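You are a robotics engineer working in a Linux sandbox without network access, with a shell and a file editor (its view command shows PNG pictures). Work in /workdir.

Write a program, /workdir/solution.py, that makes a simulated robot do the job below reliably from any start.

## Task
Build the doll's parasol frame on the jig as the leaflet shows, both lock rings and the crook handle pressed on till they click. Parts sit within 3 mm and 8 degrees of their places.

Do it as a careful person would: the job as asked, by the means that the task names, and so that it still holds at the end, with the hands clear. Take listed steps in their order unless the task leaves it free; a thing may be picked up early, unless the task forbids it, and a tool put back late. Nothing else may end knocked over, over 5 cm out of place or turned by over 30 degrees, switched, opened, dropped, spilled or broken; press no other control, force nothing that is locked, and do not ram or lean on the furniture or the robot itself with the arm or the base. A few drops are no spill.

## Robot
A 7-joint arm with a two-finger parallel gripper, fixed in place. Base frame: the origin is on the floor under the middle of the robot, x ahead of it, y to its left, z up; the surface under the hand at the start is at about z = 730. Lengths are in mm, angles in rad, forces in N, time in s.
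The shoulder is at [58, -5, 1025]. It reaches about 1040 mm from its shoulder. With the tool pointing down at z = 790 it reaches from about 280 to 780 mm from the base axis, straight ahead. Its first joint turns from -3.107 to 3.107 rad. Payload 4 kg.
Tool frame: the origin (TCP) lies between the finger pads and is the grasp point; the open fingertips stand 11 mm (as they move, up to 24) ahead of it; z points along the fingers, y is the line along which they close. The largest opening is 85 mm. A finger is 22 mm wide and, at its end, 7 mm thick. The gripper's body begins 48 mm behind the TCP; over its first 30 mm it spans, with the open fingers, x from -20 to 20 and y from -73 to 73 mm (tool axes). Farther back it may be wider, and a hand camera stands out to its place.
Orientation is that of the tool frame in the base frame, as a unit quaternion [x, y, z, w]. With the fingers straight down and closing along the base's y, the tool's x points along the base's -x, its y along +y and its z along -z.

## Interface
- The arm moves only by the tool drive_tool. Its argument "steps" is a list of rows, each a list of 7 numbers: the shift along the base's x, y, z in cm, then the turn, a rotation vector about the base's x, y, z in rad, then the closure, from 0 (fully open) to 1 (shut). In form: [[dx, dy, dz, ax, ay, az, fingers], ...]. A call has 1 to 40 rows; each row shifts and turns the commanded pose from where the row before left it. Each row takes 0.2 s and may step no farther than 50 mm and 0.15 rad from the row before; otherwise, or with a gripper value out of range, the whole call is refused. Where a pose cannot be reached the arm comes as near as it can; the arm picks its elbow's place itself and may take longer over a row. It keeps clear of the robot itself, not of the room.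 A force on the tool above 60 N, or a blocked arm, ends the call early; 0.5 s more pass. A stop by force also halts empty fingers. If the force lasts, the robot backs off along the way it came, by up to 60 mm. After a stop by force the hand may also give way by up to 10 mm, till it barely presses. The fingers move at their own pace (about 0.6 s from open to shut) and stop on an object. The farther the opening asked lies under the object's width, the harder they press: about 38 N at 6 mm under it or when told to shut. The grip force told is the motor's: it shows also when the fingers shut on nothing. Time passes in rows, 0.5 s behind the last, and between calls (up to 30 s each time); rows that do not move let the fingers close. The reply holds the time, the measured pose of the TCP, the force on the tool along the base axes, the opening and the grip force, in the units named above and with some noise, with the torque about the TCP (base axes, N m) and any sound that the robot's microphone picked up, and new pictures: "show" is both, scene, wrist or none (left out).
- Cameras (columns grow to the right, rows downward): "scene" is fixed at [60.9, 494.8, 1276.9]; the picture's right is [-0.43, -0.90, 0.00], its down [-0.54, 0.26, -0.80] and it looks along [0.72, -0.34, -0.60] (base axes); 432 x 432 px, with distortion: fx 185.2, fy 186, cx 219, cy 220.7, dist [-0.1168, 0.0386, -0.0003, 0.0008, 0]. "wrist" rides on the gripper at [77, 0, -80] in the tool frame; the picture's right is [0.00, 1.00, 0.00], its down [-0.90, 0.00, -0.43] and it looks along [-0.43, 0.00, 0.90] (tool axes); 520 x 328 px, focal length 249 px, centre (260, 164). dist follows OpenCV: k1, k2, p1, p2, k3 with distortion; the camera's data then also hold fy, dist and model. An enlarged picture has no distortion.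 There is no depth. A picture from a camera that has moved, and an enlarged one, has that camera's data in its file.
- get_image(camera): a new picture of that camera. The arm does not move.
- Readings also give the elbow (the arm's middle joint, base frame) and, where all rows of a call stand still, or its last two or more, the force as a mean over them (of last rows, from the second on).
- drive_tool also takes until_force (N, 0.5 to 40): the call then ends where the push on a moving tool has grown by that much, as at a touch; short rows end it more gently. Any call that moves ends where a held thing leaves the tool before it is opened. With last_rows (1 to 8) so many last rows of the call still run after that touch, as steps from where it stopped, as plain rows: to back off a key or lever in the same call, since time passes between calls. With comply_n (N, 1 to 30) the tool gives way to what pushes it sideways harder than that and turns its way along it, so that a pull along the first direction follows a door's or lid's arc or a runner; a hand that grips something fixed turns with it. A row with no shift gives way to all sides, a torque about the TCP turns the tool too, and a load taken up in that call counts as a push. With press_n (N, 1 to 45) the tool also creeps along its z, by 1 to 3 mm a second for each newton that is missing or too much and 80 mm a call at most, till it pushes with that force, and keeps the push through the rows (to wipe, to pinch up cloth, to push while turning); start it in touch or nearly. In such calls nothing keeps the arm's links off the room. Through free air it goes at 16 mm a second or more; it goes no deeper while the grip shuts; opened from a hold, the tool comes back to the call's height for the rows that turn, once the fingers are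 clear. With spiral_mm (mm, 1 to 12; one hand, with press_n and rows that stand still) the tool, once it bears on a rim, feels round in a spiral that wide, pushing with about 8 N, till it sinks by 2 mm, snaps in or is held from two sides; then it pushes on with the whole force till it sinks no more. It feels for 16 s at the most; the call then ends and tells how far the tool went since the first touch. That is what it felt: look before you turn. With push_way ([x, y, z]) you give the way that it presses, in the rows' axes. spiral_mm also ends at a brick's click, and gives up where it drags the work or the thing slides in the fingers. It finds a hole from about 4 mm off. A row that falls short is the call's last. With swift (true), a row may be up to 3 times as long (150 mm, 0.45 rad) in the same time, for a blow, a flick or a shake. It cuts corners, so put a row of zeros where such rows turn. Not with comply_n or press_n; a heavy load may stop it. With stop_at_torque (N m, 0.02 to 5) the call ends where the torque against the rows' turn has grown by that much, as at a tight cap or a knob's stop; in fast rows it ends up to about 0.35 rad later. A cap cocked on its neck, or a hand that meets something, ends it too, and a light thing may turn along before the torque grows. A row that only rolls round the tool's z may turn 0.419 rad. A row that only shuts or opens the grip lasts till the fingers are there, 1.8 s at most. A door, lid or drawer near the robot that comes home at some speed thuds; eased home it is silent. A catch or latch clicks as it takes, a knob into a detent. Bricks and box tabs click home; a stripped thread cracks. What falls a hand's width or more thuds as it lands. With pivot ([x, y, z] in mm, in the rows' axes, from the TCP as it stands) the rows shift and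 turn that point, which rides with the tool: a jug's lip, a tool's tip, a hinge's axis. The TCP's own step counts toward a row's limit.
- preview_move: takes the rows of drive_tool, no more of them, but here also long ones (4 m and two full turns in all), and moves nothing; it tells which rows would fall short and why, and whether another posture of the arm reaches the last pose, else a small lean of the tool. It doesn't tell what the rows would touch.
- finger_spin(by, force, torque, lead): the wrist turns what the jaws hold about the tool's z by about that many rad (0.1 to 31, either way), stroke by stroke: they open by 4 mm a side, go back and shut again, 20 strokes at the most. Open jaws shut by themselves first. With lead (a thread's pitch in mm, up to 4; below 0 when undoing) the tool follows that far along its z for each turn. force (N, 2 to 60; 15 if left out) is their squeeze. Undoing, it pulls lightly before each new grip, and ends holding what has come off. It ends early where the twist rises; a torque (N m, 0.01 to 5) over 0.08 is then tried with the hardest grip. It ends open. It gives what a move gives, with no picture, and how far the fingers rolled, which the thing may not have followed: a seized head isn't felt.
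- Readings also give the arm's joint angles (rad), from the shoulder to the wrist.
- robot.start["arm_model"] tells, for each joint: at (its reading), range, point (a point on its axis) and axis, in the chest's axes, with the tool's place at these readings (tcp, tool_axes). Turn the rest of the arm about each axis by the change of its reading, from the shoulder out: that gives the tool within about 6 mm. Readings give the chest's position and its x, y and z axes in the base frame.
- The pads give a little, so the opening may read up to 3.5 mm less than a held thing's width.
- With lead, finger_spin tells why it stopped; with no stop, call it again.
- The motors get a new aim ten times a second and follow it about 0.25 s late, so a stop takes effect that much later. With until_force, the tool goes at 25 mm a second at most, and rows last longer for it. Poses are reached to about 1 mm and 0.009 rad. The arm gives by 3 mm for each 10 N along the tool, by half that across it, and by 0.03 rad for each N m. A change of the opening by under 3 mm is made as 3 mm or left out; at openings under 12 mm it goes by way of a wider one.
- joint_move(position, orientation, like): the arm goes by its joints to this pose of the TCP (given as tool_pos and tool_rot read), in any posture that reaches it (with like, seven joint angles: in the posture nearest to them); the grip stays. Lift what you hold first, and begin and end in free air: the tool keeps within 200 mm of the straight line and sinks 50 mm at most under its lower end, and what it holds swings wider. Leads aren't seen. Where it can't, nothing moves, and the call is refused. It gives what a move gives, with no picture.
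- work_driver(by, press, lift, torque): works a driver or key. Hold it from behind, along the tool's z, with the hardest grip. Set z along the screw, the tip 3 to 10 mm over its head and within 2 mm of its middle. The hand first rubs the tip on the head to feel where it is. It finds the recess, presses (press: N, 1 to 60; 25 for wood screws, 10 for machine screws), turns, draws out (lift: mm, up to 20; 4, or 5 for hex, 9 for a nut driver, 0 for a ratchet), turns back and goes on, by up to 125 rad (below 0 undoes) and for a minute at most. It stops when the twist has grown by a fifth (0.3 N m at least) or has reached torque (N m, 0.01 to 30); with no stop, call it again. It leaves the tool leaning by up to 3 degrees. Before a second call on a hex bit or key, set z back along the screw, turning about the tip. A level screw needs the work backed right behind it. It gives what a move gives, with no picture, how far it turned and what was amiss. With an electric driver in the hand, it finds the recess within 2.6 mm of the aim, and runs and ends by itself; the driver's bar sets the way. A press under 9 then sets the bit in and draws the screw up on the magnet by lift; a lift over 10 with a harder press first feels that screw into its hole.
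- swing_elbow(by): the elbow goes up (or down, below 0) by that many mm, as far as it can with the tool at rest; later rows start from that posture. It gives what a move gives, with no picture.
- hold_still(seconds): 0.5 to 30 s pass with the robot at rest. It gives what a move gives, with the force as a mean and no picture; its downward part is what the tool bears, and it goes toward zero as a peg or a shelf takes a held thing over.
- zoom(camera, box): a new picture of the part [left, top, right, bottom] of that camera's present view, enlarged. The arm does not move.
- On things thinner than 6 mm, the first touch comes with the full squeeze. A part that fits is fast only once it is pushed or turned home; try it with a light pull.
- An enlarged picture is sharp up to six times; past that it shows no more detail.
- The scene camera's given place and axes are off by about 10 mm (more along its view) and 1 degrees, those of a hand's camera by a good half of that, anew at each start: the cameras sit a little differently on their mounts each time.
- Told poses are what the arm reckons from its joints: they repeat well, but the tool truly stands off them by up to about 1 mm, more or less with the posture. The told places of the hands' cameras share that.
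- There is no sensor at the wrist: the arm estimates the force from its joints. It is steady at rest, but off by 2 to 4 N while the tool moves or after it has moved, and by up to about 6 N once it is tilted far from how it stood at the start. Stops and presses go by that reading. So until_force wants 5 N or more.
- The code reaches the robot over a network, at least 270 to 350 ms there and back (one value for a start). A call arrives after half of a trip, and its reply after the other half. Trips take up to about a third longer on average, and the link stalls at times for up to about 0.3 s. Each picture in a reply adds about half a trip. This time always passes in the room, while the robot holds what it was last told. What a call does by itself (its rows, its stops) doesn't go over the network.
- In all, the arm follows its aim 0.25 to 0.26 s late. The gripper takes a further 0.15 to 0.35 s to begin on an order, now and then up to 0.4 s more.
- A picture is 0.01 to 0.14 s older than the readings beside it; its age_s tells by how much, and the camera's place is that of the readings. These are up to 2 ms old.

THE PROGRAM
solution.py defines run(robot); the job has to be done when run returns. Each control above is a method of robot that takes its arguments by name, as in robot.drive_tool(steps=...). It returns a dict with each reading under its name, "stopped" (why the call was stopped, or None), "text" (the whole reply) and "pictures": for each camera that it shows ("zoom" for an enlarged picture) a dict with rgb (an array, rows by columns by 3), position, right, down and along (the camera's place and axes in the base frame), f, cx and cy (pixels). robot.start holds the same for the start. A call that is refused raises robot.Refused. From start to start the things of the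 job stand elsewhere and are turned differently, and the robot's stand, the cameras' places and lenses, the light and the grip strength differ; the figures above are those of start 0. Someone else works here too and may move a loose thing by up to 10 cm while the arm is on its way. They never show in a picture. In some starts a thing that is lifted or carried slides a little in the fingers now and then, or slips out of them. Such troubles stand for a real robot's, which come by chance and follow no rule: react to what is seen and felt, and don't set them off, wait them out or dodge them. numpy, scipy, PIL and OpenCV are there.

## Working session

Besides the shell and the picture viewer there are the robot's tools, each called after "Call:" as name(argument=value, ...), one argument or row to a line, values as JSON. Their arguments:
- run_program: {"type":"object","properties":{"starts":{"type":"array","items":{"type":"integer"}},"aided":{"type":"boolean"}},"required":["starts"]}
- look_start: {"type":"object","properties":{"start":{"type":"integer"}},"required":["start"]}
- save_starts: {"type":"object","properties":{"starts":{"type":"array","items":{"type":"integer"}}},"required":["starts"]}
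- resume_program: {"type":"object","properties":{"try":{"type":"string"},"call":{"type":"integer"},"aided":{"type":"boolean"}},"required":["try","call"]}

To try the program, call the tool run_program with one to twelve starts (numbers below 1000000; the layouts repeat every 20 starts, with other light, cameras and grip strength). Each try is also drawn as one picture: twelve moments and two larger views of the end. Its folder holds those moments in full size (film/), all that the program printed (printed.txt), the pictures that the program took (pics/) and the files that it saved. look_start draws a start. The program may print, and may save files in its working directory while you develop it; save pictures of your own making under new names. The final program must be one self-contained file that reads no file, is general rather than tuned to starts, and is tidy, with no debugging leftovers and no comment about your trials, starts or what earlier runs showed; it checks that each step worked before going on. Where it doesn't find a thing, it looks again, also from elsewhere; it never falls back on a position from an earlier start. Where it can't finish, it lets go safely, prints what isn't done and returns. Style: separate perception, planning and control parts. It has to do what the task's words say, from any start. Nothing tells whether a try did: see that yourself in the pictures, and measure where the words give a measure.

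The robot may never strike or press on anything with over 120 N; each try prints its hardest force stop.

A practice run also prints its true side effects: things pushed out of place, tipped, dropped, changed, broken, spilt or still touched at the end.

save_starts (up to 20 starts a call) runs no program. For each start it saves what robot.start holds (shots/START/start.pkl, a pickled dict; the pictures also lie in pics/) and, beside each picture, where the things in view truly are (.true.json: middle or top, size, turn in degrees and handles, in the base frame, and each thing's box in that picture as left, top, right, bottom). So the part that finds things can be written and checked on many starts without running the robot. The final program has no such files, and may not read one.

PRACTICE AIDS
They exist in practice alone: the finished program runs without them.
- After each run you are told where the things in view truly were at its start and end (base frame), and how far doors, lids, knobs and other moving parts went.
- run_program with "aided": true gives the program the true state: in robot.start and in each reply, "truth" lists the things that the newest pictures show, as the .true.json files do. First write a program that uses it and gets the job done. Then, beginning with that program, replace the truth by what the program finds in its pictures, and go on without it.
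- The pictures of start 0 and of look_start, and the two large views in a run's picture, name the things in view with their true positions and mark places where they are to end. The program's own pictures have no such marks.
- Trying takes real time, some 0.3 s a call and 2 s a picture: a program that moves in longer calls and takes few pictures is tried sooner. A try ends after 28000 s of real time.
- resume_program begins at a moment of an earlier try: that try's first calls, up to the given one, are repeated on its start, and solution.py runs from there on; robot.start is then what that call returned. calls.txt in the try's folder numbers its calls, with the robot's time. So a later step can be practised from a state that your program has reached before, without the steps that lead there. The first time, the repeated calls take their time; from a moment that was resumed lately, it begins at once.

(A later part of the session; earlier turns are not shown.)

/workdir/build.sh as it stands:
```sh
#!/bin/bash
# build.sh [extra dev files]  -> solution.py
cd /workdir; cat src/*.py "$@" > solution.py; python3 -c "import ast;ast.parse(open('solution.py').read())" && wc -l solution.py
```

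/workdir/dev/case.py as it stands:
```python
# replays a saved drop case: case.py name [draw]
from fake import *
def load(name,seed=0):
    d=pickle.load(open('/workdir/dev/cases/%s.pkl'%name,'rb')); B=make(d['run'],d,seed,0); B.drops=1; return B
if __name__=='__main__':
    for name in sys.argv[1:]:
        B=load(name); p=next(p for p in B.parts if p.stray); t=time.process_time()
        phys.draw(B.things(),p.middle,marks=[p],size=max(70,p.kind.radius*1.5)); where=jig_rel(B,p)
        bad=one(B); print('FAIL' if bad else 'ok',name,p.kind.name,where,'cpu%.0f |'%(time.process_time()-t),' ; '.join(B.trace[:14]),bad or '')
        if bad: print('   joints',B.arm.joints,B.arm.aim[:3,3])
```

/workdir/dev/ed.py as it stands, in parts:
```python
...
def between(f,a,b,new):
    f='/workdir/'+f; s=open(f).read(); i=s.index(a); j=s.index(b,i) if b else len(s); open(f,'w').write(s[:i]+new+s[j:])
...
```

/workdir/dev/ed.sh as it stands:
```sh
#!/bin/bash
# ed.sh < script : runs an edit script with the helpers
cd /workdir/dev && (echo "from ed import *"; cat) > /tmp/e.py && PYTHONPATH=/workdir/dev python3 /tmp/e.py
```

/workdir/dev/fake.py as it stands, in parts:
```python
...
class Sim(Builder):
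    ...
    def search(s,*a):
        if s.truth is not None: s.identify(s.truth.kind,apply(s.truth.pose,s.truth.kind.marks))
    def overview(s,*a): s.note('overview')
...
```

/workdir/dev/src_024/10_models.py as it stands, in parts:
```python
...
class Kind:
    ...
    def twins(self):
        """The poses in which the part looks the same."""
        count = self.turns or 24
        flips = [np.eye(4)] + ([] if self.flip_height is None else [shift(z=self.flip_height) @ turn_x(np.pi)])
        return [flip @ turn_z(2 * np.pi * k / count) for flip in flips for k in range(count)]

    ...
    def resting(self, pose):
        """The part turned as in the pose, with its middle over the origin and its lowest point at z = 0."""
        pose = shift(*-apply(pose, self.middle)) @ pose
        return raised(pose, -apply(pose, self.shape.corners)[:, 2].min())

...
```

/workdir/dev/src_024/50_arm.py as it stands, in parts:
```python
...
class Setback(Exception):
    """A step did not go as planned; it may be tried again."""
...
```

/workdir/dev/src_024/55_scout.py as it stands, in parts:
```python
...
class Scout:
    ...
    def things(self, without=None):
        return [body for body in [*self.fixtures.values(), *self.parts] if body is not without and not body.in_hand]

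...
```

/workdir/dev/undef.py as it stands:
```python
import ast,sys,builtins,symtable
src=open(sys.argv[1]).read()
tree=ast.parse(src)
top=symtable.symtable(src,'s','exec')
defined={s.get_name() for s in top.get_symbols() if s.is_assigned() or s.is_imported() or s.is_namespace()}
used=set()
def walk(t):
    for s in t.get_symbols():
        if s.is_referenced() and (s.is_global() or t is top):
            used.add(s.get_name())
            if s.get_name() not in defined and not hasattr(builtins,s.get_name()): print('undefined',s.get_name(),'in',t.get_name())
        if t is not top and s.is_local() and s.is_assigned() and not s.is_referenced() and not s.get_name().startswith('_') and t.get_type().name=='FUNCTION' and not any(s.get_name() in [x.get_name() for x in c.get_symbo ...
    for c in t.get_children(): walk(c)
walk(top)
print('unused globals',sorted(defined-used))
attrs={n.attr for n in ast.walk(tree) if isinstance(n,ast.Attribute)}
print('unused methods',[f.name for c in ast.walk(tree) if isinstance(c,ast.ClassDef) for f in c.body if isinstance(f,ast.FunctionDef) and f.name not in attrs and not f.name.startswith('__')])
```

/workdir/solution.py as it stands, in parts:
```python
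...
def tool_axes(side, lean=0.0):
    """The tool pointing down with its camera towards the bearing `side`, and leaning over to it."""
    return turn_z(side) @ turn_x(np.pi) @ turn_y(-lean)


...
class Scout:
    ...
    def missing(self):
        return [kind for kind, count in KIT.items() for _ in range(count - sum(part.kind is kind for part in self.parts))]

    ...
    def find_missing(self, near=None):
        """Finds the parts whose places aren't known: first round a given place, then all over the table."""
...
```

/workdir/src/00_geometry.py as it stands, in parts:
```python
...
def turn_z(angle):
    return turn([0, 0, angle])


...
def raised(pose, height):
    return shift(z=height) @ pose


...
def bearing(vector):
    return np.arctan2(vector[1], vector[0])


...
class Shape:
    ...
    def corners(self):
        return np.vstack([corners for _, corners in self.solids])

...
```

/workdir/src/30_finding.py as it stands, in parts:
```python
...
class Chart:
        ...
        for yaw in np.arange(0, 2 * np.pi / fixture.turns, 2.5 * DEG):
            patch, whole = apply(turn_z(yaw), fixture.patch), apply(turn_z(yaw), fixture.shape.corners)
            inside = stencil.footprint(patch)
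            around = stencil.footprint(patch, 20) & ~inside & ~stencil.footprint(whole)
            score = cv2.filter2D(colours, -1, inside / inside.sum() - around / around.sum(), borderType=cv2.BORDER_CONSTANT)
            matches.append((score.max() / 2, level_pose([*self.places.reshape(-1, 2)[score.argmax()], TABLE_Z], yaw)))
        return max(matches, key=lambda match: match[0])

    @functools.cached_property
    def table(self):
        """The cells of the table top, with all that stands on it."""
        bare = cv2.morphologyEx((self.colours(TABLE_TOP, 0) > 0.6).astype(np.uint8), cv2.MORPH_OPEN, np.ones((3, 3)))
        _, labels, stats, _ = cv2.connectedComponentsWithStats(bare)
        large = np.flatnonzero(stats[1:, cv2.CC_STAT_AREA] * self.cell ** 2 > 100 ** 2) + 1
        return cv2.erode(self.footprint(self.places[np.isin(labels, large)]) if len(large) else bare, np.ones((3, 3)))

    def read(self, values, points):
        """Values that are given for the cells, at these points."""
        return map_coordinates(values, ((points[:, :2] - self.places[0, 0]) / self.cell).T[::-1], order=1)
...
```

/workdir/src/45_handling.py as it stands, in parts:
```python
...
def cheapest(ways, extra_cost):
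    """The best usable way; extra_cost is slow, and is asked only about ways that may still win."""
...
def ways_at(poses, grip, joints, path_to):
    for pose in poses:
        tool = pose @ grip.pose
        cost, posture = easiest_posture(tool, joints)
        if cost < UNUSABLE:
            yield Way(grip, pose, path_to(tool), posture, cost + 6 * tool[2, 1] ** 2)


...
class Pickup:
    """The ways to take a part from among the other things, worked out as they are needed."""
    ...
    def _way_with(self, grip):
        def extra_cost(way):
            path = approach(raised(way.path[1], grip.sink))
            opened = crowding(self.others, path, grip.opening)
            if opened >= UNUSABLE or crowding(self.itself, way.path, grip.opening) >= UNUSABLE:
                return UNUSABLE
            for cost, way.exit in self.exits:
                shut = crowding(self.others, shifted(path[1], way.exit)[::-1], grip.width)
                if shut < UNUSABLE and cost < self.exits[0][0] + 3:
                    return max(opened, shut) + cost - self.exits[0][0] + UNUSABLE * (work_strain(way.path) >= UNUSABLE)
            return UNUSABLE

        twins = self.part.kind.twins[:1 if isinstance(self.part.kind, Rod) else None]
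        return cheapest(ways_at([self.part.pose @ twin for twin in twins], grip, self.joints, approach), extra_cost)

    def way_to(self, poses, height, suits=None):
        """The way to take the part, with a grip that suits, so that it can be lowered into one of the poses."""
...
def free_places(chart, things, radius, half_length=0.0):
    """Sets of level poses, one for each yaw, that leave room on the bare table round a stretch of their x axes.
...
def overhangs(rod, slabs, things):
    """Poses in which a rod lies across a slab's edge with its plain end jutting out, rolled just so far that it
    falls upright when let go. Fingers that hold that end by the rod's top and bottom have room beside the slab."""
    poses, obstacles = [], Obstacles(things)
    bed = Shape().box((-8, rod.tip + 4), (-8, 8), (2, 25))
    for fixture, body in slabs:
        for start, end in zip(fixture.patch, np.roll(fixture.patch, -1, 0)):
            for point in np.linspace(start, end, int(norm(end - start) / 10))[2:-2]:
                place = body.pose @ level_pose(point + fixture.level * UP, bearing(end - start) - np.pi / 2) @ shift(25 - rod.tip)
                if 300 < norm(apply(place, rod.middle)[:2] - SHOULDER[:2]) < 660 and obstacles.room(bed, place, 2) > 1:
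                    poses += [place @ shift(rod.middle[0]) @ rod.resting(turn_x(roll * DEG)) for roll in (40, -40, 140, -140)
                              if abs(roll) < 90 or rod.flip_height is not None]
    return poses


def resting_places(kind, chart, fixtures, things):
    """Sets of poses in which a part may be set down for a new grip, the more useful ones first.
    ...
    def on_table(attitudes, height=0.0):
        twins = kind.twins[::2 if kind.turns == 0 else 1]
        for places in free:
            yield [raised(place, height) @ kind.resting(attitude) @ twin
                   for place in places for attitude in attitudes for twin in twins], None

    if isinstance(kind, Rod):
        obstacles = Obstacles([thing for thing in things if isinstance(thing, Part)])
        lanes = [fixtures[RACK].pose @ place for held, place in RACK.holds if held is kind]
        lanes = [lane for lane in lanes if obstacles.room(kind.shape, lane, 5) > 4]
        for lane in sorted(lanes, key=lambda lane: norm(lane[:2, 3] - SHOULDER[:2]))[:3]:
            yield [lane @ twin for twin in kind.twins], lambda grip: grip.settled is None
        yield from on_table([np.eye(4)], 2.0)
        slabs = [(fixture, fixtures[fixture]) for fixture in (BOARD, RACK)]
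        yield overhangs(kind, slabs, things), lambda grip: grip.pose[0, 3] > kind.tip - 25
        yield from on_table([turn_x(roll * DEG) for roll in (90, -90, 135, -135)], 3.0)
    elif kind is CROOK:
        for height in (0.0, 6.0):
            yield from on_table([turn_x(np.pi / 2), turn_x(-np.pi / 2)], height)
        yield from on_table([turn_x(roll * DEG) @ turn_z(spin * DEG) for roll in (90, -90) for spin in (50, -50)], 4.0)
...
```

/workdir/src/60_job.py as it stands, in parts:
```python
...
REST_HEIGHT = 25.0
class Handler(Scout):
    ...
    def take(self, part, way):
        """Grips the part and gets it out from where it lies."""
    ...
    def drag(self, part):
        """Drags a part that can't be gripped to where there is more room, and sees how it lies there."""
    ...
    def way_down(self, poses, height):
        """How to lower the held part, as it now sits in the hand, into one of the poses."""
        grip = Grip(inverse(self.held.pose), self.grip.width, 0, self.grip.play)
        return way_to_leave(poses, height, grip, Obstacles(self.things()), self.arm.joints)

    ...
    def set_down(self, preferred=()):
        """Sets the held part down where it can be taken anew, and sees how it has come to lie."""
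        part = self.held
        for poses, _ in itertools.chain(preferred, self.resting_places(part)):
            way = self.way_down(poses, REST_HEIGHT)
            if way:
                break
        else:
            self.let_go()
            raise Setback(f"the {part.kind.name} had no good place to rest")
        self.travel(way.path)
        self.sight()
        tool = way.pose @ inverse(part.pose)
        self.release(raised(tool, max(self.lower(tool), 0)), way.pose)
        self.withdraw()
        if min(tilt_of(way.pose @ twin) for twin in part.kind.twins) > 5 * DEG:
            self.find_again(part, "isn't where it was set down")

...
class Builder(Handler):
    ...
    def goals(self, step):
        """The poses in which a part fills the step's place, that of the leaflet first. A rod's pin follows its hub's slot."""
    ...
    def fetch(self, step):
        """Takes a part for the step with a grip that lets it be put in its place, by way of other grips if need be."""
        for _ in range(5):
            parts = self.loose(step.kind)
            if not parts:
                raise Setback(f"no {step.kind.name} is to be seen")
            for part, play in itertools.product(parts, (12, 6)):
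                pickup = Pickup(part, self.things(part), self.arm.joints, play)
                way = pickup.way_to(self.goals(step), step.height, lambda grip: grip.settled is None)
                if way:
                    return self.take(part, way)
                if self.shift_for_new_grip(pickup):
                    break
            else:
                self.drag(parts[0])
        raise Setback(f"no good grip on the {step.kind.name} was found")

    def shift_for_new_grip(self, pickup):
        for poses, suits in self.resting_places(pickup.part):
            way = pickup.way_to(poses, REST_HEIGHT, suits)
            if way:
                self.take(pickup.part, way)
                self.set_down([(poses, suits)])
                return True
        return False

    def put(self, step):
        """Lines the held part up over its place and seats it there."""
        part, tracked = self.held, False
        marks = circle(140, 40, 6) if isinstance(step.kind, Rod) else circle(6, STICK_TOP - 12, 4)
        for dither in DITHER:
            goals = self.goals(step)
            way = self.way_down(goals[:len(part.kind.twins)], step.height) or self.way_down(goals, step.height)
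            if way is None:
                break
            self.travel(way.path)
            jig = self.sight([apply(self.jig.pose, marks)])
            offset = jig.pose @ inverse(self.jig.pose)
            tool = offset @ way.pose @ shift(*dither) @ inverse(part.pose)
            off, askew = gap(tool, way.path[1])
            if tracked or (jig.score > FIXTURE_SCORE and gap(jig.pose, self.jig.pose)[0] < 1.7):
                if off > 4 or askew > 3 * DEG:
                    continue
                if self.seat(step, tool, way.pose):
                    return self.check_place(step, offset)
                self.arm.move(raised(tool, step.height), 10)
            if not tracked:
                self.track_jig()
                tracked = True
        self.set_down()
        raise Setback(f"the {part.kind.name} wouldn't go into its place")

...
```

```bash
cd /workdir && dev/ed.sh <<'E'
sub(H,'''        twins = kind.twins[::2 if kind.turns == 0 else 1]
        for places in free:
            yield [raised(place, height) @ kind.resting(attitude) @ twin
                   for place in places for attitude in attitudes for twin in twins], None''','''        for places in free:
            yield [raised(place, height) @ kind.resting(attitude) for place in places for attitude in attitudes], None''')
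sub(H,"yield [lane @ twin for twin in kind.twins], lambda","yield [lane], lambda")
sub(H,'''for roll in (40, -40, 140, -140)
                              if abs(roll) < 90 or rod.flip_height is not None]''','''for roll in (40, -40)]''')
sub(M,'''    @functools.cached_property
    def middle(self):
        return (self.shape.corners.min(0)''','''    def with_twins(self, poses):
        return [pose @ twin for pose in poses for twin in self.twins[::1 if self.turns else 2]]

    @functools.cached_property
    def middle(self):
        return (self.shape.corners.min(0)''')
sub(J,"            way = self.way_down(poses, REST_HEIGHT)\n","            way = self.way_down(part.kind.with_twins(poses), REST_HEIGHT)\n")
between(J,'''                way = pickup.way_to(self.goals(step), step.height, lambda''','    def put(self','''                way = self.direct_way(pickup, step)
                if way:
                    return self.take(part, way)
                if self.shift_for_new_grip(pickup, step):
                    break
            else:
                self.drag(parts[0])
        raise Setback(f"no good grip on the {step.kind.name} was found")

    def direct_way(self, pickup, step):
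        return pickup.way_to(self.goals(step), step.height, lambda grip: grip.settled is None)

    def shift_for_new_grip(self, pickup, step):
        """Sets a part down elsewhere, if possible so that it can go to its place from there. Tells whether it could."""
        part = pickup.part
        for poses, suits in self.resting_places(part):
            way = pickup.way_to(part.kind.with_twins(poses), REST_HEIGHT, suits)
            if way:
                handy = [pose for pose in poses[:24]
                         if self.direct_way(Pickup(replace(part, pose=pose), self.things(part), way.joints), step)]
                self.take(part, handy and pickup.way_to(part.kind.with_twins(handy), REST_HEIGHT, suits) or way)
                self.set_down([(handy, suits), (poses, suits)])
                return True
        return False

''')
E
cd dev; export OMP_NUM_THREADS=1 OPENBLAS_NUM_THREADS=1; (python3 case.py b_3_19 b_5_8 b_5_9 b_3_8 > /tmp/c1.txt 2>&1 &  python3 case.py b_4_19 b_4_5 b_4_6 > /tmp/c2.txt 2>&1; wait); cut -c1-600 /tmp/c1.txt /tmp/c2.txt
```

```text
ok b_3_19 crook handle jig r151 h14 up[-0.5 -0.9 0. ] cpu9 | drag -> table h14 up[ 0. -1. -0.3] ; take c4.0+0.9 ; set [ 0. -1.  0.] -> table h6 up[ 0. -1. 0.] ; take c2.3+1.3 
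ok b_5_8 sleeve jig r171 h9 up[-0.2 1.  0. ] cpu251 | drag -> table h9 up[-0.2 1.  0. ] ; take c4.0+0.3 ; set [1. 0. 0.] -> table h9 up[1. 0.2 0. ] ; take c4.0+0.3 ; set [1. 0. 0.] -> table h9 up[1. 0.2 0. ] ; take c4.0+0.3 ; set [1. 0. 0.] -> table h9 up[ 1. -0.2 0. ] ; swap ; take c4.0+0.3 ; set [1. 0. 0.] -> table h9 up[ 1. -0.2 0. ] ; !no good grip on the sleeve was found ; take c4.0+0.3 ; set [1. 0. 0.] -> table h9 up[1. 0.2 0. ] ; take c4.0+0.3 
ok b_5_9 runner board h23 up[-0.7 -0.7 -0.2] cpu36 | drag -> table h19 up[-0.7 -0.6 -0.5] ; take c4.3+0.6 ; swap ; set [0.5 0.  0.9] -> table h22 up[0. 0. 1.] ; take c0.9+0.2 
ok b_3_8 sleeve board h21 up[ 0.7 -0.8 0. ] cpu29 | take c4.0+0.4 ; set [1. 0. 0.] -> table h9 up[1. 0.2 0. ] ; take c4.0+0.3 ; set [1. 0. 0.] -> table h9 up[1. 0. 0.] ; take c1.9+1.3 
ok b_4_19 crook handle board h21 up[ 0.6 -0.7 -0.3] cpu9 | take c4.3+1.4 ; set [ 0.8 -0.6  0. ] -> table h6 up[ 0. -1. 0.] ; take c4.0+0.8 ; set [ 0. -1.  0.] -> table h6 up[ 0. -1. 0.] ; take c2.0+0.6 
ok b_4_5 rib rack h16 up[ 0.  0.5 -0.9] cpu25 | take c5.0+0.5 askew ; set [ 0.  -0.7 -0.7] -> table h5 up[ 0. -1.  0.1] ; take c4.8+0.9 askew ; set [ 0.  -0.6  0.8] -> board h20 up[0. 0. 1.] ; take c1.2+0.5 
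ok b_4_6 rib rack h20 up[-0.1 0. -1. ] cpu28 | take c2.7+0.3 ; set [ 0.   0.7 -0.7] -> table h5 up[0. 1. 0.1] ; take c5.5+0.8 askew ; set [0.  0.6 0.8] -> board h20 up[0. 0. 1.] ; take c1.2+0.5 ; swap 
```

```bash
cd /workdir && dev/ed.sh <<'E'
between(J,'''                way = self.direct_way(pickup, step)''','    def put(self','''                way = pickup.way_to(self.goals(step), step.height, lambda grip: grip.settled is None)
                if way:
                    return self.take(part, way)
                if self.shift_for_new_grip(pickup):
                    break
            else:
                self.drag(parts[0])
        raise Setback(f"no good grip on the {step.kind.name} was found")

    def shift_for_new_grip(self, pickup):
        for poses, suits in self.resting_places(pickup.part):
            way = pickup.way_to(pickup.part.kind.with_twins(poses), REST_HEIGHT, suits)
            if way:
                self.take(pickup.part, way)
                self.set_down([(poses, suits)])
                return True
        return False

''')
sub(H,'''        twins = self.part.kind.twins[:1 if isinstance(self.part.kind, Rod) else None]
        return cheapest(ways_at([self.part.pose @ twin for twin in twins], grip, self.joints, approach), extra_cost)''','''        kind, pose = self.part.kind, self.part.pose
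        level = pose if kind.turns else pose @ turn_z(bearing(pose[2]))
        poses = [pose] if isinstance(kind, Rod) else [level @ twin for twin in kind.twins]
        return cheapest(ways_at(poses, grip, self.joints, approach), extra_cost)''')
E
cd dev; export OMP_NUM_THREADS=1 OPENBLAS_NUM_THREADS=1; (python3 case.py b_3_19 b_5_8 b_5_9 b_3_8 > /tmp/c1.txt 2>&1 &  python3 case.py b_4_19 b_4_5 b_4_6 > /tmp/c2.txt 2>&1; wait); cut -c1-600 /tmp/c1.txt /tmp/c2.txt
```

```text
ok b_3_19 crook handle jig r151 h14 up[-0.5 -0.9 0. ] cpu8 | drag -> table h14 up[ 0. -1. -0.3] ; take c4.0+0.9 ; set [ 0. -1.  0.] -> table h6 up[ 0. -1. 0.] ; take c2.3+1.3 
ok b_5_8 sleeve jig r171 h9 up[-0.2 1.  0. ] cpu8 | drag -> table h9 up[-0.2 1.  0. ] ; take c1.9+1.9 
ok b_5_9 runner board h23 up[-0.7 -0.7 -0.2] cpu10 | drag -> table h19 up[-0.7 -0.6 -0.5] ; take c4.3+0.6 ; swap ; set [0.5 0.  0.9] -> table h22 up[0. 0. 1.] ; take c0.9+0.2 
ok b_3_8 sleeve board h21 up[ 0.7 -0.8 0. ] cpu4 | take c1.9+0.5 
ok b_4_19 crook handle board h21 up[ 0.6 -0.7 -0.3] cpu6 | take c4.3+1.4 ; set [ 0.8 -0.6  0. ] -> table h6 up[ 0. -1. 0.] ; take c4.0+0.8 ; set [ 0. -1.  0.] -> table h6 up[ 0. -1. 0.] ; take c2.0+0.6 
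ok b_4_5 rib rack h16 up[ 0.  0.5 -0.9] cpu14 | take c5.0+0.5 askew ; set [ 0.  -0.7 -0.7] -> table h5 up[ 0. -1.  0.1] ; take c4.8+0.9 askew ; set [ 0.  -0.6  0.8] -> board h20 up[ 0. -0.3 1. ] ; swap ; take c1.2+1.3 
ok b_4_6 rib rack h20 up[-0.1 0. -1. ] cpu15 | take c2.7+0.3 ; set [ 0.   0.7 -0.7] -> table h5 up[0. 1. 0.1] ; take c5.5+0.8 askew ; set [0.  0.6 0.8] -> board h20 up[0. 0. 1.] ; take c1.2+0.5 ; swap 
```

```bash
cd /workdir && dev/ed.sh <<'E'
between(S,'''        for attempt in range(3):
            if self.missing():
                self.overview(attempt + 1)''','    def search(','''        if self.missing():
            self.overview()
            self.search(self.chart, min(self.overviews, 4), near)

''')
sub(S,'''    def overview(self, attempt):
        """Charts the table from a fan of high viewpoints; each attempt has other ones."""
''','''    def overview(self):
        """Charts the table from a fan of high viewpoints, each time from other ones."""
''')
sub(S,'''        wider, radius = 12 * (attempt % 4), (540, 470, 600)[attempt % 3]
''','''        wider, radius = 12 * (self.overviews % 4), (540, 470, 600)[self.overviews % 3]
        self.overviews += 1
''')
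sub(S,"            self.overview(attempt)\n","            self.overview()\n")
sub(S,"        self.chart = None\n","        self.chart, self.overviews = None, 0\n")
sub(S,'''        self.search(self.chart, 2)
        self.find_missing()
''','''        self.search(self.chart, 2)
        for _ in range(2):
            self.find_missing()
''')
sub(J,'''        tools = [raised(place, 28) @ tool_axes(0) for place in free_places(self.chart, self.things(), 50)[0]]
''','''        places = next(iter(free_places(self.chart, self.things(), 50)), None)
        if places is None:
            raise Setback("there is no room on the table")
        tools = [raised(place, 28) @ tool_axes(0) for place in places]
''')
E
./build.sh dev/hooks.py && python3 dev/undef.py solution.py | grep -v "unused local"
cd dev; export OMP_NUM_THREADS=1 OPENBLAS_NUM_THREADS=1; rm -rf /tmp/snap; mkdir /tmp/snap; (nice -n 15 python3 fake.py c 10 11 12 13 14 15 16 17 18 19 20 21 22 23 24 25 26 27 > /tmp/c.txt 2>&1 &) ; sleep 1
```

```text
2679 solution.py
unused globals ['re', 'run']
unused methods []
```

Call:
run_program(
  starts=[4,5,6,8,9,11],
  aided=true,
)

```text
start 4: the program ran to its end; ended at 813 s after 344 calls; force stops 0; side effects: none; picture: runs/025_start4/film.png
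truly, at the start (base frame, mm): short black notch middle [379.0, 105.0, 751.0], turned -1.0 degrees; yellow stop sleeve middle [499.0, 254.0, 753.0], turned -45.0 degrees; tall green runner middle [453.0, 26.0, 759.0], turned 12.0 degrees; gold tip cup middle [576.0, 49.0, 736.0], turned 81.0 degrees; red collar middle [548.0, 303.0, 751.0], turned -45.0 degrees; long bamboo rib middle [46.0, 734.0, 760.0], turned 56.0 degrees; red stretcher middle [-31.0, 619.0, 755.0], turned 56.0 degrees; long bamboo rib middle [75.0, 715.0, 760.0], turned 56.0 degrees; red stretcher middle [-3.0, 600.0, 755.0], turned 56.0 degrees; long bamboo rib middle [103.0, 696.0, 760.0], turned 56.0 degrees; red stretcher middle [25.0, 581.0, 755.0], turned 56.0 degrees; long bamboo rib middle [131.0, 677.0, 760.0], turned 56.0 degrees; red stretcher middle [53.0, 562.0, 755.0], turned 56.0 degrees; long bamboo rib middle [159.0, 658.0, 760.0], turned 56.0 degrees; red stretcher middle [81.0, 543.0, 755.0], turned 56.0 degrees; long bamboo rib middle [187.0, 639.0, 760.0], turned 56.0 degrees
truly, at the end (base frame, mm): short black notch middle [305.0, 405.0, 776.0], turned 74.0 degrees; tall green runner middle [305.0, 404.0, 832.0], turned 75.0 degrees; gold tip cup middle [306.0, 405.0, 896.0], turned 174.0 degrees; red collar middle [306.0, 405.0, 908.0], turned -16.0 degrees; long bamboo rib middle [281.0, 318.0, 778.0], turned -105.0 degrees; red stretcher middle [291.0, 356.0, 801.0], turned -105.0 degrees; long bamboo rib middle [218.0, 382.0, 778.0], turned -165.0 degrees; red stretcher middle [256.0, 392.0, 801.0], turned -165.0 degrees; long bamboo rib middle [242.0, 468.0, 778.0], turned 135.0 degrees; red stretcher middle [270.0, 440.0, 801.0], turned 135.0 degrees; long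 bamboo rib middle [328.0, 490.0, 778.0], turned 75.0 degrees; red stretcher middle [319.0, 453.0, 801.0], turned 75.0 degrees; long bamboo rib middle [392.0, 427.0, 778.0], turned 15.0 degrees; red stretcher middle [354.0, 417.0, 801.0], turned 15.0 degrees; long bamboo rib middle [367.0, 342.0, 778.0], turned -45.0 degrees; white lock ring middle [305.0, 405.0, 783.0], turned 0.0 degrees
The frame is built.

start 5: the program ran to its end; ended at 1619 s after 576 calls; force stops 0; side effects: none; picture: runs/025_start5/film.png
truly, at the start (base frame, mm): short black notch middle [457.0, -82.0, 754.0], turned -89.0 degrees; yellow stop sleeve middle [597.0, -80.0, 753.0], turned -89.0 degrees; tall green runner middle [394.0, -216.0, 752.0], turned 57.0 degrees; gold tip cup middle [624.0, -271.0, 736.0], turned 33.0 degrees; red collar middle [667.0, -79.0, 751.0], turned -89.0 degrees; long bamboo rib middle [573.0, 589.0, 760.0], turned 13.0 degrees; red stretcher middle [437.0, 558.0, 755.0], turned 13.0 degrees; long bamboo rib middle [580.0, 556.0, 760.0], turned 13.0 degrees; red stretcher middle [445.0, 525.0, 755.0], turned 13.0 degrees; long bamboo rib middle [588.0, 523.0, 760.0], turned 13.0 degrees; red stretcher middle [453.0, 491.0, 755.0], turned 13.0 degrees; long bamboo rib middle [596.0, 490.0, 760.0], turned 13.0 degrees; red stretcher middle [461.0, 458.0, 755.0], turned 13.0 degrees; long bamboo rib middle [603.0, 457.0, 760.0], turned 13.0 degrees; red stretcher middle [468.0, 425.0, 755.0], turned 13.0 degrees; long bamboo rib middle [611.0, 424.0, 760.0], turned 13.0 degrees
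truly, at the end (base frame, mm): short black notch middle [552.0, 170.0, 776.0], turned -150.0 degrees; tall green runner middle [552.0, 170.0, 832.0], turned 90.0 degrees; gold tip cup middle [552.0, 170.0, 896.0], turned 75.0 degrees; red collar middle [552.0, 171.0, 908.0], turned -46.0 degrees; long bamboo rib middle [475.0, 127.0, 778.0], turned -150.0 degrees; red stretcher middle [508.0, 145.0, 801.0], turned -150.0 degrees; long bamboo rib middle [476.0, 215.0, 778.0], turned 150.0 degrees; red stretcher middle [508.0, 196.0, 801.0], turned 149.0 degrees; long bamboo rib middle [552.0, 259.0, 778.0], turned 90.0 degrees; red stretcher middle [553.0, 221.0, 801.0], turned 91.0 degrees; long bamboo rib middle [629.0, 215.0, 778.0], turned 30.0 degrees; red stretcher middle [596.0, 196.0, 801.0], turned 30.0 degrees; long bamboo rib middle [629.0, 126.0, 778.0], turned -30.0 degrees; red stretcher middle [596.0, 145.0, 801.0], turned -30.0 degrees; long bamboo rib middle [552.0, 83.0, 778.0], turned -90.0 degrees; white lock ring middle [552.0, 170.0, 829.0], turned -120.0 degrees
the lock ring wouldn't go into its place
the stretcher didn't stay in its place
no stretcher is to be seen
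no stretcher is to be seen
no stretcher is to be seen
no stretcher is to be seen
The frame is built.

start 6: the program ran to its end; ended at 884 s after 367 calls; force stops 0; side effects: none; picture: runs/025_start6/film.png
truly, at the start (base frame, mm): short black notch middle [767.0, -220.0, 748.0], turned 69.0 degrees; yellow stop sleeve middle [632.0, -123.0, 753.0], turned -90.0 degrees; tall green runner middle [429.0, -195.0, 758.0], turned -100.0 degrees; gold tip cup middle [483.0, -307.0, 736.0], turned -116.0 degrees; red collar middle [702.0, -123.0, 751.0], turned -90.0 degrees; long bamboo rib middle [661.0, 525.0, 760.0], turned -12.0 degrees; red stretcher middle [525.0, 554.0, 755.0], turned -12.0 degrees; long bamboo rib middle [654.0, 492.0, 760.0], turned -12.0 degrees; red stretcher middle [518.0, 520.0, 755.0], turned -12.0 degrees; long bamboo rib middle [647.0, 459.0, 760.0], turned -12.0 degrees; red stretcher middle [511.0, 487.0, 755.0], turned -12.0 degrees; long bamboo rib middle [640.0, 425.0, 760.0], turned -12.0 degrees; red stretcher middle [504.0, 454.0, 755.0], turned -12.0 degrees; long bamboo rib middle [633.0, 392.0, 760.0], turned -12.0 degrees; red stretcher middle [497.0, 420.0, 755.0], turned -12.0 degrees; long bamboo rib middle [626.0, 359.0, 760.0], turned -12.0 degrees
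truly, at the end (base frame, mm): short black notch middle [602.0, 120.0, 776.0], turned 150.0 degrees; tall green runner middle [602.0, 120.0, 832.0], turned -30.0 degrees; gold tip cup middle [602.0, 120.0, 896.0], turned -25.0 degrees; red collar middle [602.0, 120.0, 908.0], turned -62.0 degrees; long bamboo rib middle [524.0, 75.0, 778.0], turned -150.0 degrees; red stretcher middle [558.0, 95.0, 801.0], turned -150.0 degrees; long bamboo rib middle [525.0, 165.0, 778.0], turned 150.0 degrees; red stretcher middle [558.0, 145.0, 801.0], turned 150.0 degrees; long bamboo rib middle [601.0, 207.0, 778.0], turned 90.0 degrees; red stretcher middle [601.0, 171.0, 801.0], turned 90.0 degrees; long bamboo rib middle [678.0, 165.0, 778.0], turned 30.0 degrees; red stretcher middle [646.0, 145.0, 801.0], turned 31.0 degrees; long bamboo rib middle [680.0, 76.0, 778.0], turned -30.0 degrees; red stretcher middle [646.0, 95.0, 801.0], turned -29.0 degrees; long bamboo rib middle [602.0, 32.0, 778.0], turned -90.0 degrees; red stretcher middle [603.0, 69.0, 801.0], turned -90.0 degrees
The frame is built.

start 8: the program ran to its end; ended at 1879 s after 707 calls; force stops 0; side effects: none; picture: runs/025_start8/film.png
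truly, at the start (base frame, mm): short black notch middle [391.0, -94.0, 749.0], turned 14.0 degrees; yellow stop sleeve middle [589.0, -75.0, 753.0], turned -89.0 degrees; tall green runner middle [395.0, -172.0, 759.0], turned -174.0 degrees; gold tip cup middle [467.0, -249.0, 736.0], turned -139.0 degrees; red collar middle [659.0, -74.0, 751.0], turned -89.0 degrees; long bamboo rib middle [585.0, 566.0, 760.0], turned 4.0 degrees; red stretcher middle [447.0, 558.0, 755.0], turned 4.0 degrees; long bamboo rib middle [587.0, 533.0, 760.0], turned 4.0 degrees; red stretcher middle [449.0, 524.0, 755.0], turned 4.0 degrees; long bamboo rib middle [589.0, 499.0, 760.0], turned 4.0 degrees; red stretcher middle [451.0, 490.0, 755.0], turned 4.0 degrees; long bamboo rib middle [592.0, 465.0, 760.0], turned 4.0 degrees; red stretcher middle [453.0, 456.0, 755.0], turned 4.0 degrees; long bamboo rib middle [594.0, 431.0, 760.0], turned 4.0 degrees; red stretcher middle [455.0, 422.0, 755.0], turned 4.0 degrees; long bamboo rib middle [596.0, 397.0, 760.0], turned 4.0 degrees
truly, at the end (base frame, mm): short black notch middle [553.0, 170.0, 776.0], turned 90.0 degrees; tall green runner middle [552.0, 170.0, 832.0], turned -89.0 degrees; red stretcher middle [509.0, 195.0, 801.0], turned 150.0 degrees; long bamboo rib middle [477.0, 214.0, 778.0], turned 150.0 degrees; red stretcher middle [553.0, 221.0, 801.0], turned 90.0 degrees; long bamboo rib middle [552.0, 259.0, 778.0], turned 90.0 degrees; long bamboo rib middle [630.0, 215.0, 778.0], turned 30.0 degrees; red stretcher middle [458.0, 387.0, 755.0], turned -176.0 degrees; long bamboo rib middle [630.0, 125.0, 778.0], turned -30.0 degrees; crook handle middle [661.0, -166.0, 774.0], turned -89.0 degrees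; rib board middle [542.0, 478.0, 743.0], turned -86.0 degrees; blue frame jig middle [553.0, 170.0, 830.0], turned -90.0 degrees
the stretcher didn't stay in its place
no stretcher is to be seen
the stretcher wouldn't go into its place
the stretcher has shifted
the stretcher has shifted
the stretcher has shifted
the stretcher has shifted
the stretcher wouldn't go into its place
the stretcher has shifted
Stopped: the stretcher has shifted
Not done: stretcher, stretcher, lock ring, tip cup, collar,

start 9: the program ran to its end; ended at 899 s after 383 calls; force stops 0; side effects: none; picture: runs/025_start9/film.png
truly, at the start (base frame, mm): short black notch middle [442.0, -73.0, 754.0], turned -90.0 degrees; yellow stop sleeve middle [582.0, -73.0, 753.0], turned -90.0 degrees; tall green runner middle [442.0, -236.0, 752.0], turned 33.0 degrees; gold tip cup middle [373.0, -148.0, 736.0], turned 105.0 degrees; long bamboo rib middle [598.0, 589.0, 760.0], turned 3.0 degrees; red stretcher middle [459.0, 583.0, 755.0], turned 3.0 degrees; long bamboo rib middle [600.0, 555.0, 760.0], turned 3.0 degrees; red stretcher middle [461.0, 549.0, 755.0], turned 3.0 degrees; long bamboo rib middle [601.0, 521.0, 760.0], turned 3.0 degrees; red stretcher middle [462.0, 515.0, 755.0], turned 3.0 degrees; long bamboo rib middle [603.0, 487.0, 760.0], turned 3.0 degrees; red stretcher middle [464.0, 481.0, 755.0], turned 3.0 degrees; long bamboo rib middle [604.0, 453.0, 760.0], turned 3.0 degrees; red stretcher middle [466.0, 447.0, 755.0], turned 3.0 degrees; long bamboo rib middle [606.0, 419.0, 760.0], turned 3.0 degrees; red stretcher middle [467.0, 413.0, 755.0], turned 3.0 degrees
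truly, at the end (base frame, mm): short black notch middle [552.0, 170.0, 776.0], turned -30.0 degrees; tall green runner middle [552.0, 170.0, 832.0], turned 30.0 degrees; gold tip cup middle [552.0, 170.0, 896.0], turned 176.0 degrees; red collar middle [552.0, 170.0, 908.0], turned -76.0 degrees; long bamboo rib middle [475.0, 126.0, 778.0], turned -150.0 degrees; red stretcher middle [508.0, 145.0, 801.0], turned -150.0 degrees; long bamboo rib middle [475.0, 214.0, 778.0], turned 150.0 degrees; red stretcher middle [508.0, 196.0, 801.0], turned 150.0 degrees; red stretcher middle [552.0, 221.0, 801.0], turned 90.0 degrees; long bamboo rib middle [628.0, 214.0, 778.0], turned 30.0 degrees; red stretcher middle [596.0, 195.0, 801.0], turned 30.0 degrees; long bamboo rib middle [629.0, 125.0, 778.0], turned -30.0 degrees; red stretcher middle [596.0, 145.0, 801.0], turned -30.0 degrees; long bamboo rib middle [552.0, 81.0, 778.0], turned -90.0 degrees; white lock ring middle [552.0, 170.0, 783.0], turned -90.0 degrees; white lock ring middle [552.0, 170.0, 829.0], turned -15.0 degrees
The frame is built.

start 11: the program ran to its end; ended at 928 s after 393 calls; force stops 0; side effects: none; picture: runs/025_start11/film.png
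truly, at the start (base frame, mm): short black notch middle [454.0, 74.0, 742.0], turned -135.0 degrees; yellow stop sleeve middle [499.0, 325.0, 753.0], turned -45.0 degrees; tall green runner middle [575.0, 176.0, 752.0], turned -115.0 degrees; gold tip cup middle [598.0, 247.0, 748.0], turned -150.0 degrees; red collar middle [548.0, 374.0, 751.0], turned -45.0 degrees; long bamboo rib middle [135.0, 740.0, 760.0], turned 37.0 degrees; long bamboo rib middle [155.0, 713.0, 760.0], turned 37.0 degrees; long bamboo rib middle [175.0, 686.0, 760.0], turned 37.0 degrees; white lock ring middle [449.0, 275.0, 752.0], turned -45.0 degrees; white lock ring middle [508.0, 216.0, 752.0], turned -45.0 degrees; crook handle middle [613.0, 309.0, 774.0], turned -45.0 degrees; blue frame jig middle [305.0, 475.0, 830.0], turned -45.0 degrees; hub board middle [503.0, 270.0, 743.0], turned -45.0 degrees
truly, at the end (base frame, mm): tall green runner middle [305.0, 475.0, 832.0], turned -105.0 degrees; gold tip cup middle [306.0, 475.0, 896.0], turned -122.0 degrees; red collar middle [306.0, 475.0, 908.0], turned -30.0 degrees; long bamboo rib middle [283.0, 389.0, 778.0], turned -105.0 degrees; red stretcher middle [293.0, 426.0, 801.0], turned -104.0 degrees; long bamboo rib middle [220.0, 452.0, 778.0], turned -166.0 degrees; red stretcher middle [256.0, 462.0, 801.0], turned -165.0 degrees; long bamboo rib middle [244.0, 537.0, 778.0], turned 135.0 degrees; red stretcher middle [270.0, 512.0, 801.0], turned 135.0 degrees; long bamboo rib middle [328.0, 560.0, 778.0], turned 75.0 degrees; red stretcher middle [319.0, 524.0, 801.0], turned 75.0 degrees; long bamboo rib middle [392.0, 499.0, 778.0], turned 15.0 degrees; red stretcher middle [355.0, 488.0, 801.0], turned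 15.0 degrees; long bamboo rib middle [368.0, 413.0, 778.0], turned -45.0 degrees; white lock ring middle [306.0, 475.0, 783.0], turned -44.0 degrees; white lock ring middle [305.0, 475.0, 829.0], turned -30.0 degrees
The frame is built.
```

```bash
cd /workdir && cat dev/ev.sh; grep -n -E "PRINT|>> advance" runs/025_start5/log.txt | cut -c1-120 | tail -28; grep -n -E "PRINT|>> advance" runs/025_start8/log.txt | cut -c1-120 | tail -30
```

```text
#!/bin/bash
# ev.sh run from to : key events with line numbers
grep -n "PRINT\|=====\|locate\|polish\|forget\|>> take\|>> release\|lower ended\|let_go\|DROP\|push\|overview\|recheck\|set_down\|Traceback\|held thing\|False" runs/$1/log.txt | awk -F: -v a=${2:-0} -v b=${3:-99999} '$1>=a && $1<=b' | sed 's/  */ /g; s/\[ /[/g; s/>> advance =========//; s/>> //; s/Setback: //; s/cpu [0-9.]* //; s/\. / /g; s/\.\]/]/g; s/-0 /0 /g' | grep -v "^[0-9]*:!!.*Setback\|^[0-9]*:!! [a-z_]*: [a-z]" | cut -c1-${W:-135}
190:>> advance ========== 5 rib
214:>> advance ========== 6 rib
239:>> advance ========== 7 lock ring
288:PRINT Setback: the lock ring wouldn't go into its place
291:>> advance ========== 7 lock ring
333:>> advance ========== 8 sleeve
369:>> advance ========== 9 runner
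393:>> advance ========== 10 stretcher
417:>> advance ========== 11 stretcher
441:>> advance ========== 12 stretcher
465:>> advance ========== 13 stretcher
489:>> advance ========== 14 stretcher
514:>> advance ========== 15 stretcher
539:PRINT Setback: the stretcher didn't stay in its place
597:>> advance ========== 15 stretcher
599:PRINT Setback: no stretcher is to be seen
664:>> advance ========== 15 stretcher
666:PRINT Setback: no stretcher is to be seen
743:>> advance ========== 15 stretcher
745:PRINT Setback: no stretcher is to be seen
825:>> advance ========== 15 stretcher
827:PRINT Setback: no stretcher is to be seen
859:>> advance ========== 15 stretcher
861:>> advance ========== 16 lock ring
902:>> advance ========== 17 tip cup
926:>> advance ========== 18 collar
950:>> advance ========== 19 crook handle
978:PRINT The frame is built.
191:>> advance ========== 5 rib
215:>> advance ========== 6 rib
240:>> advance ========== 7 lock ring
294:>> advance ========== 8 sleeve
318:>> advance ========== 9 runner
342:>> advance ========== 10 stretcher
366:>> advance ========== 11 stretcher
391:PRINT Setback: the stretcher didn't stay in its place
444:>> advance ========== 11 stretcher
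510:>> advance ========== 12 stretcher
534:>> advance ========== 13 stretcher
558:>> advance ========== 14 stretcher
582:>> advance ========== 15 stretcher
584:PRINT Setback: no stretcher is to be seen
660:>> advance ========== 11 stretcher
746:PRINT Setback: the stretcher wouldn't go into its place
823:>> advance ========== 11 stretcher
829:PRINT Setback: the stretcher has shifted
906:>> advance ========== 11 stretcher
912:PRINT Setback: the stretcher has shifted
982:>> advance ========== 11 stretcher
988:PRINT Setback: the stretcher has shifted
1049:>> advance ========== 11 stretcher
1055:PRINT Setback: the stretcher has shifted
1065:>> advance ========== 11 stretcher
1153:PRINT Setback: the stretcher wouldn't go into its place
1164:>> advance ========== 11 stretcher
1170:PRINT Setback: the stretcher has shifted
1171:PRINT Stopped: the stretcher has shifted
1173:PRINT Not done: stretcher, stretcher, lock ring, tip cup, collar, crook handle
```

```bash
cd /workdir && sed -n '514,540p' runs/025_start5/log.txt | cut -c1-210; W=170 dev/ev.sh 025_start5 540 862 | grep -v "^.*identify" | head -50
```

```text
>> advance ========== 15 stretcher
>> take stretcher at [437. 558. 755.] up [0. 0. 1.] w 3.9 at [38.  0. 20.] z [ 0.34 -0.   -0.94] cost 0.0 waycost 0.6
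  #293 733.2s drive_tool20 up-1  pos [432.  555.2 812.5] F [ 0.5 -0.9  0.5] w 16.0  
  pic79 #294 zoom 2.3 view-aim [-1.75 -1.33 -0.49] q [ 1.28  0.94  0.36  1.25 -0.04  0.76 -0.84]
fit87 take stretcher True d [-0.13  0.39 -0.31  0.23 -0.   -0.04] | 1.15 1.15 1.15 0.96 1.02
  #295 735.4s drive_tool2 up-0  pos [433.3 556.7 812.3] F [-0.3 -3.6  0.6] w 16.0  
  #296 738.1s drive_tool9 up-5 {'until_force': 8.0} pos [433.3 556.1 774.3] F [-0.5 -0.8 -0.3] w 16.0  
  #297 739.6s drive_tool1 up0  pos [433.3 556.3 774.6] F [-0.5 -0.7 -0.2] w 4.0  
  #298 741.7s drive_tool6 up38  pos [433.2 556.4 812.6] F [ 0.7 -0.9  1.4] w 4.0  
  #299 752.6s drive_tool38 up157  pos [499.9 140.4 842.2] F [0.6 1.  1.2] w 4.0  
  pic80 #300 zoom 1.2 view-aim [-1.18  0.12  0.26] q [ 0.85  0.66  0.85  1.92 -0.79  0.78 -2.18]
  best follow_in_hand stretcher 0.77 d [-0.02  0.29  0.04  0.05 -0.12  0.19] | 0.77 0.77 0.77 0.53 0.42
fit88 sight stretcher 0.76 d [ 0.   -0.01  0.07  0.07 -0.17  0.  ] jig 0.77 d [-0.15  0.15  0.26  0.    0.    0.  ]
    in hand off grip [-0.02  0.29  0.1   0.12 -0.28  0.19]
  #301 754.8s drive_tool2 up0  pos [500.3 141.3 842.8] F [ 0.3  0.6 -0.1] w 4.0  
  #302 758.5s drive_tool13 up-5 {'until_force': 8.0} pos [500.8 140.9 820.5] F [0.2 1.2 7. ] w 4.0  
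<< lower ended 0.2 []
>> release at [538. 163. 820.] up [-0.47  0.    0.88] tool z [ 0.12  0.08 -0.99]
  #303 759.8s drive_tool2 up2  pos [500.8 140.8 820.8] F [0.6 1.  2.2] w 4.0  
  #304 761.2s drive_tool1 up0  pos [500.6 140.9 819.7] F [0.6 0.7 0.6] w 16.0  
  #305 763.2s drive_tool5 up38  pos [499.9 141.7 858.5] F [-0.1 -0.2  0.3] w 16.0  
  pic81 #306 zoom 2.3 view-aim [-0.72  0.81  0.14] q [ 0.88  0.63  0.89  1.9  -0.77  0.82 -2.2 ]
fit89 check_place stretcher worth 0.98 edge 0.72 d [-0.83 -0.19  2.49 -0.45 -0.91  0.  ]
>> forget stretcher [506. 145. 801.]
!! put: the stretcher didn't stay in its place
PRINT Setback: the stretcher didn't stay in its place
>> recover 
567:fit98 locate stretcher none mid [509.92 150.68 792.49] up [0.97 0.17 -0.18] | 0.40/0.24/0 0.39/0.22/9 0.39/0.21/9 0.39/0.21/9 0.38/0.22/2 0.38/0.22/2
573:fit99 locate stretcher none mid [491 140.99 788 ] up [-0.72 0.47 0.52] | 0.44/0.27/0 0.40/0.25/9 0.39/0.22/11 0.37/0.20/6 0.37/0.21/3 0.37/0.21/8
574:overview 
590:fit100 locate stretcher none mid [509.98 141.43 783.25] up [0.82 0.51 0.26] | 0.49/0.33/0 0.49/0.33/92 0.48/0.33/91 0.47/0.32/91 0.47/0.32/90 0.43/0.26/94
596:fit101 locate stretcher none mid [523.48 144.3 773.26] up [0.9 0.23 0.37] | 0.38/0.19/0 0.35/0.20/89 0.35/0.16/3 0.34/0.19/92 0.31/0.16/91 0.31/0.16/91
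597:= 15 stretcher
599:PRINT no stretcher is to be seen
626:fit109 locate stretcher none mid [510.09 141.15 777.19] up [0.97 0.14 -0.21] | 0.34/0.15/0 0.34/0.19/92 0.34/0.15/6 0.31/0.16/14 0.30/0.15/89 0.30/0.13/13
632:fit110 locate stretcher none mid [505.76 148.05 799.18] up [-0.58 0.51 -0.63] | 0.34/0.18/0 0.34/0.17/10 0.33/0.15/90 0.33/0.16/4 0.32/0.14/10 0.30/0.13/5
633:overview 
649:fit111 locate stretcher none mid [532.02 144.23 782.23] up [0.65 0.59 -0.48] | 0.44/0.16/0 0.43/0.13/10 0.42/0.21/8 0.42/0.15/7 0.41/0.13/5 0.40/0.15/90
656:fit112 locate stretcher none mid [518.48 159.48 772.03] up [0.92 0.36 0.15] | 0.49/0.29/0 0.47/0.28/10 0.43/0.28/91 0.43/0.28/89 0.41/0.26/90 0.40/0.24/90
663:fit113 locate stretcher none mid [535.72 137.2 770.07] up [0.66 0.75 -0.06] | 0.41/0.16/0 0.41/0.15/11 0.39/0.13/6 0.39/0.13/8 0.38/0.13/8 0.38/0.12/7
664:= 15 stretcher
666:PRINT no stretcher is to be seen
693:fit122 locate stretcher none mid [527.94 147.59 769.19] up [-0.72 0.43 -0.54] | 0.39/0.20/0 0.38/0.18/89 0.38/0.20/8 0.37/0.15/91 0.35/0.15/10 0.33/0.15/4
699:fit123 locate stretcher FOUND mid [538.46 142.7 762.92] up [0.63 0.31 0.71] | 0.66/0.38/0* 0.63/0.34/10 0.59/0.30/5 0.51/0.22/5 0.48/0.19/7 0.48/0.19/9
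702:fit124 polish stretcher none mid [553.39 142.57 761.59] up [0.66 0.43 0.61] moved 16 | 0.38/0.20 rival 0.36/9 0.35/10
703:overview 
720:fit125 locate stretcher none mid [511.87 147.04 812.74] up [0.92 0.24 0.3 ] | 0.48/0.32/0 0.47/0.31/92 0.45/0.28/0 0.42/0.26/90 0.41/0.25/93 0.39/0.23/3
726:fit126 locate stretcher none mid [507.07 150.72 797.8 ] up [-0.57 0.53 -0.63] | 0.43/0.26/0 0.39/0.22/94 0.38/0.22/93 0.38/0.22/10 0.38/0.21/6 0.37/0.21/11
733:fit127 locate stretcher FOUND mid [498.34 128.97 774.13] up [0.85 0.52 -0.04] | 0.57/0.39/0* 0.48/0.22/8 0.46/0.29/9 0.45/0.28/6 0.43/0.25/6 0.34/0.23/90
736:fit128 polish stretcher none mid [499.01 121.41 769.26] up [-0.85 -0.46 0.24] moved 97 | 0.19/0.13 rival 0.18/90 0.18/89
742:fit129 locate stretcher none mid [563.93 221.23 772.25] up [-0.93 0.24 -0.28] | 0.36/0.29/0 0.34/0.19/6 0.33/0.20/90 0.33/0.18/4 0.32/0.21/90 0.28/0.20/9
743:= 15 stretcher
745:PRINT no stretcher is to be seen
772:fit137 locate stretcher none mid [500.56 147.88 773.74] up [0.97 0.16 0.19] | 0.38/0.18/0 0.38/0.18/3 0.38/0.17/10 0.37/0.17/3 0.37/0.17/9 0.36/0.16/2
778:fit138 locate stretcher none mid [502.33 159.83 787.91] up [0.6 0.53 0.6 ] | 0.31/0.14/0 0.31/0.14/13 0.30/0.14/10 0.30/0.13/5 0.29/0.13/13 0.28/0.11/7
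779:overview 
796:fit139 locate stretcher FOUND mid [510.46 150.54 792.03] up [0.91 0.14 -0.38] | 0.68/0.49/0* 0.67/0.47/10 0.67/0.47/4 0.66/0.47/10 0.57/0.37/2 0.55/0.35/6
799:fit140 polish stretcher none mid [519.71 158.28 782.72] up [0.82 -0.15 0.56] moved 21 | 0.56/0.35 rival 0.56/6 0.54/12
805:fit141 locate stretcher none mid [503.97 142.47 799.18] up [-0.71 0.65 0.26] | 0.39/0.22/0 0.39/0.22/4 0.38/0.21/6 0.37/0.21/10 0.37/0.21/3 0.37/0.20/10
811:fit142 locate stretcher FOUND mid [524.72 169.71 819.59] up [0.52 0.82 0.23] | 0.58/0.38/0* 0.57/0.32/12 0.56/0.34/105 0.55/0.33/5 0.55/0.29/11 0.54/0.35/11
814:fit143 polish stretcher none mid [531.02 153.62 811.88] up [0.48 0.76 0.45] moved 20 | 0.50/0.36 rival 0.40/8 0.40/9
821:fit144 locate stretcher FOUND mid [514.86 151.25 812.52] up [0.84 0.21 -0.5 ] | 0.64/0.37/0* 0.63/0.38/5 0.63/0.36/2 0.60/0.36/90 0.58/0.35/9 0.55/0.32/90
824:fit145 polish stretcher none mid [522.82 157.35 823.64] up [-0.84 -0.21 -0.5 ] moved 104 | 0.47/0.27 rival 0.46/4 0.46/6
825:= 15 stretcher
827:PRINT no stretcher is to be seen
855:fit154 locate stretcher FOUND mid [507.8 146.48 802.14] up [0.47 0.01 0.88] | 1.07/0.79/0* 0.90/0.63/2 0.84/0.61/90 0.76/0.51/10 0.76/0.50/8 0.73/0.48/90
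858:fit155 polish stretcher FOUND mid [505.7 145.17 801.28] up [-0.47 -0.01 0.88] moved 92 | 0.89/0.61 rival 0.89/16 0.89/94
859:= 15 stretcher
861:= 16 lock ring
```

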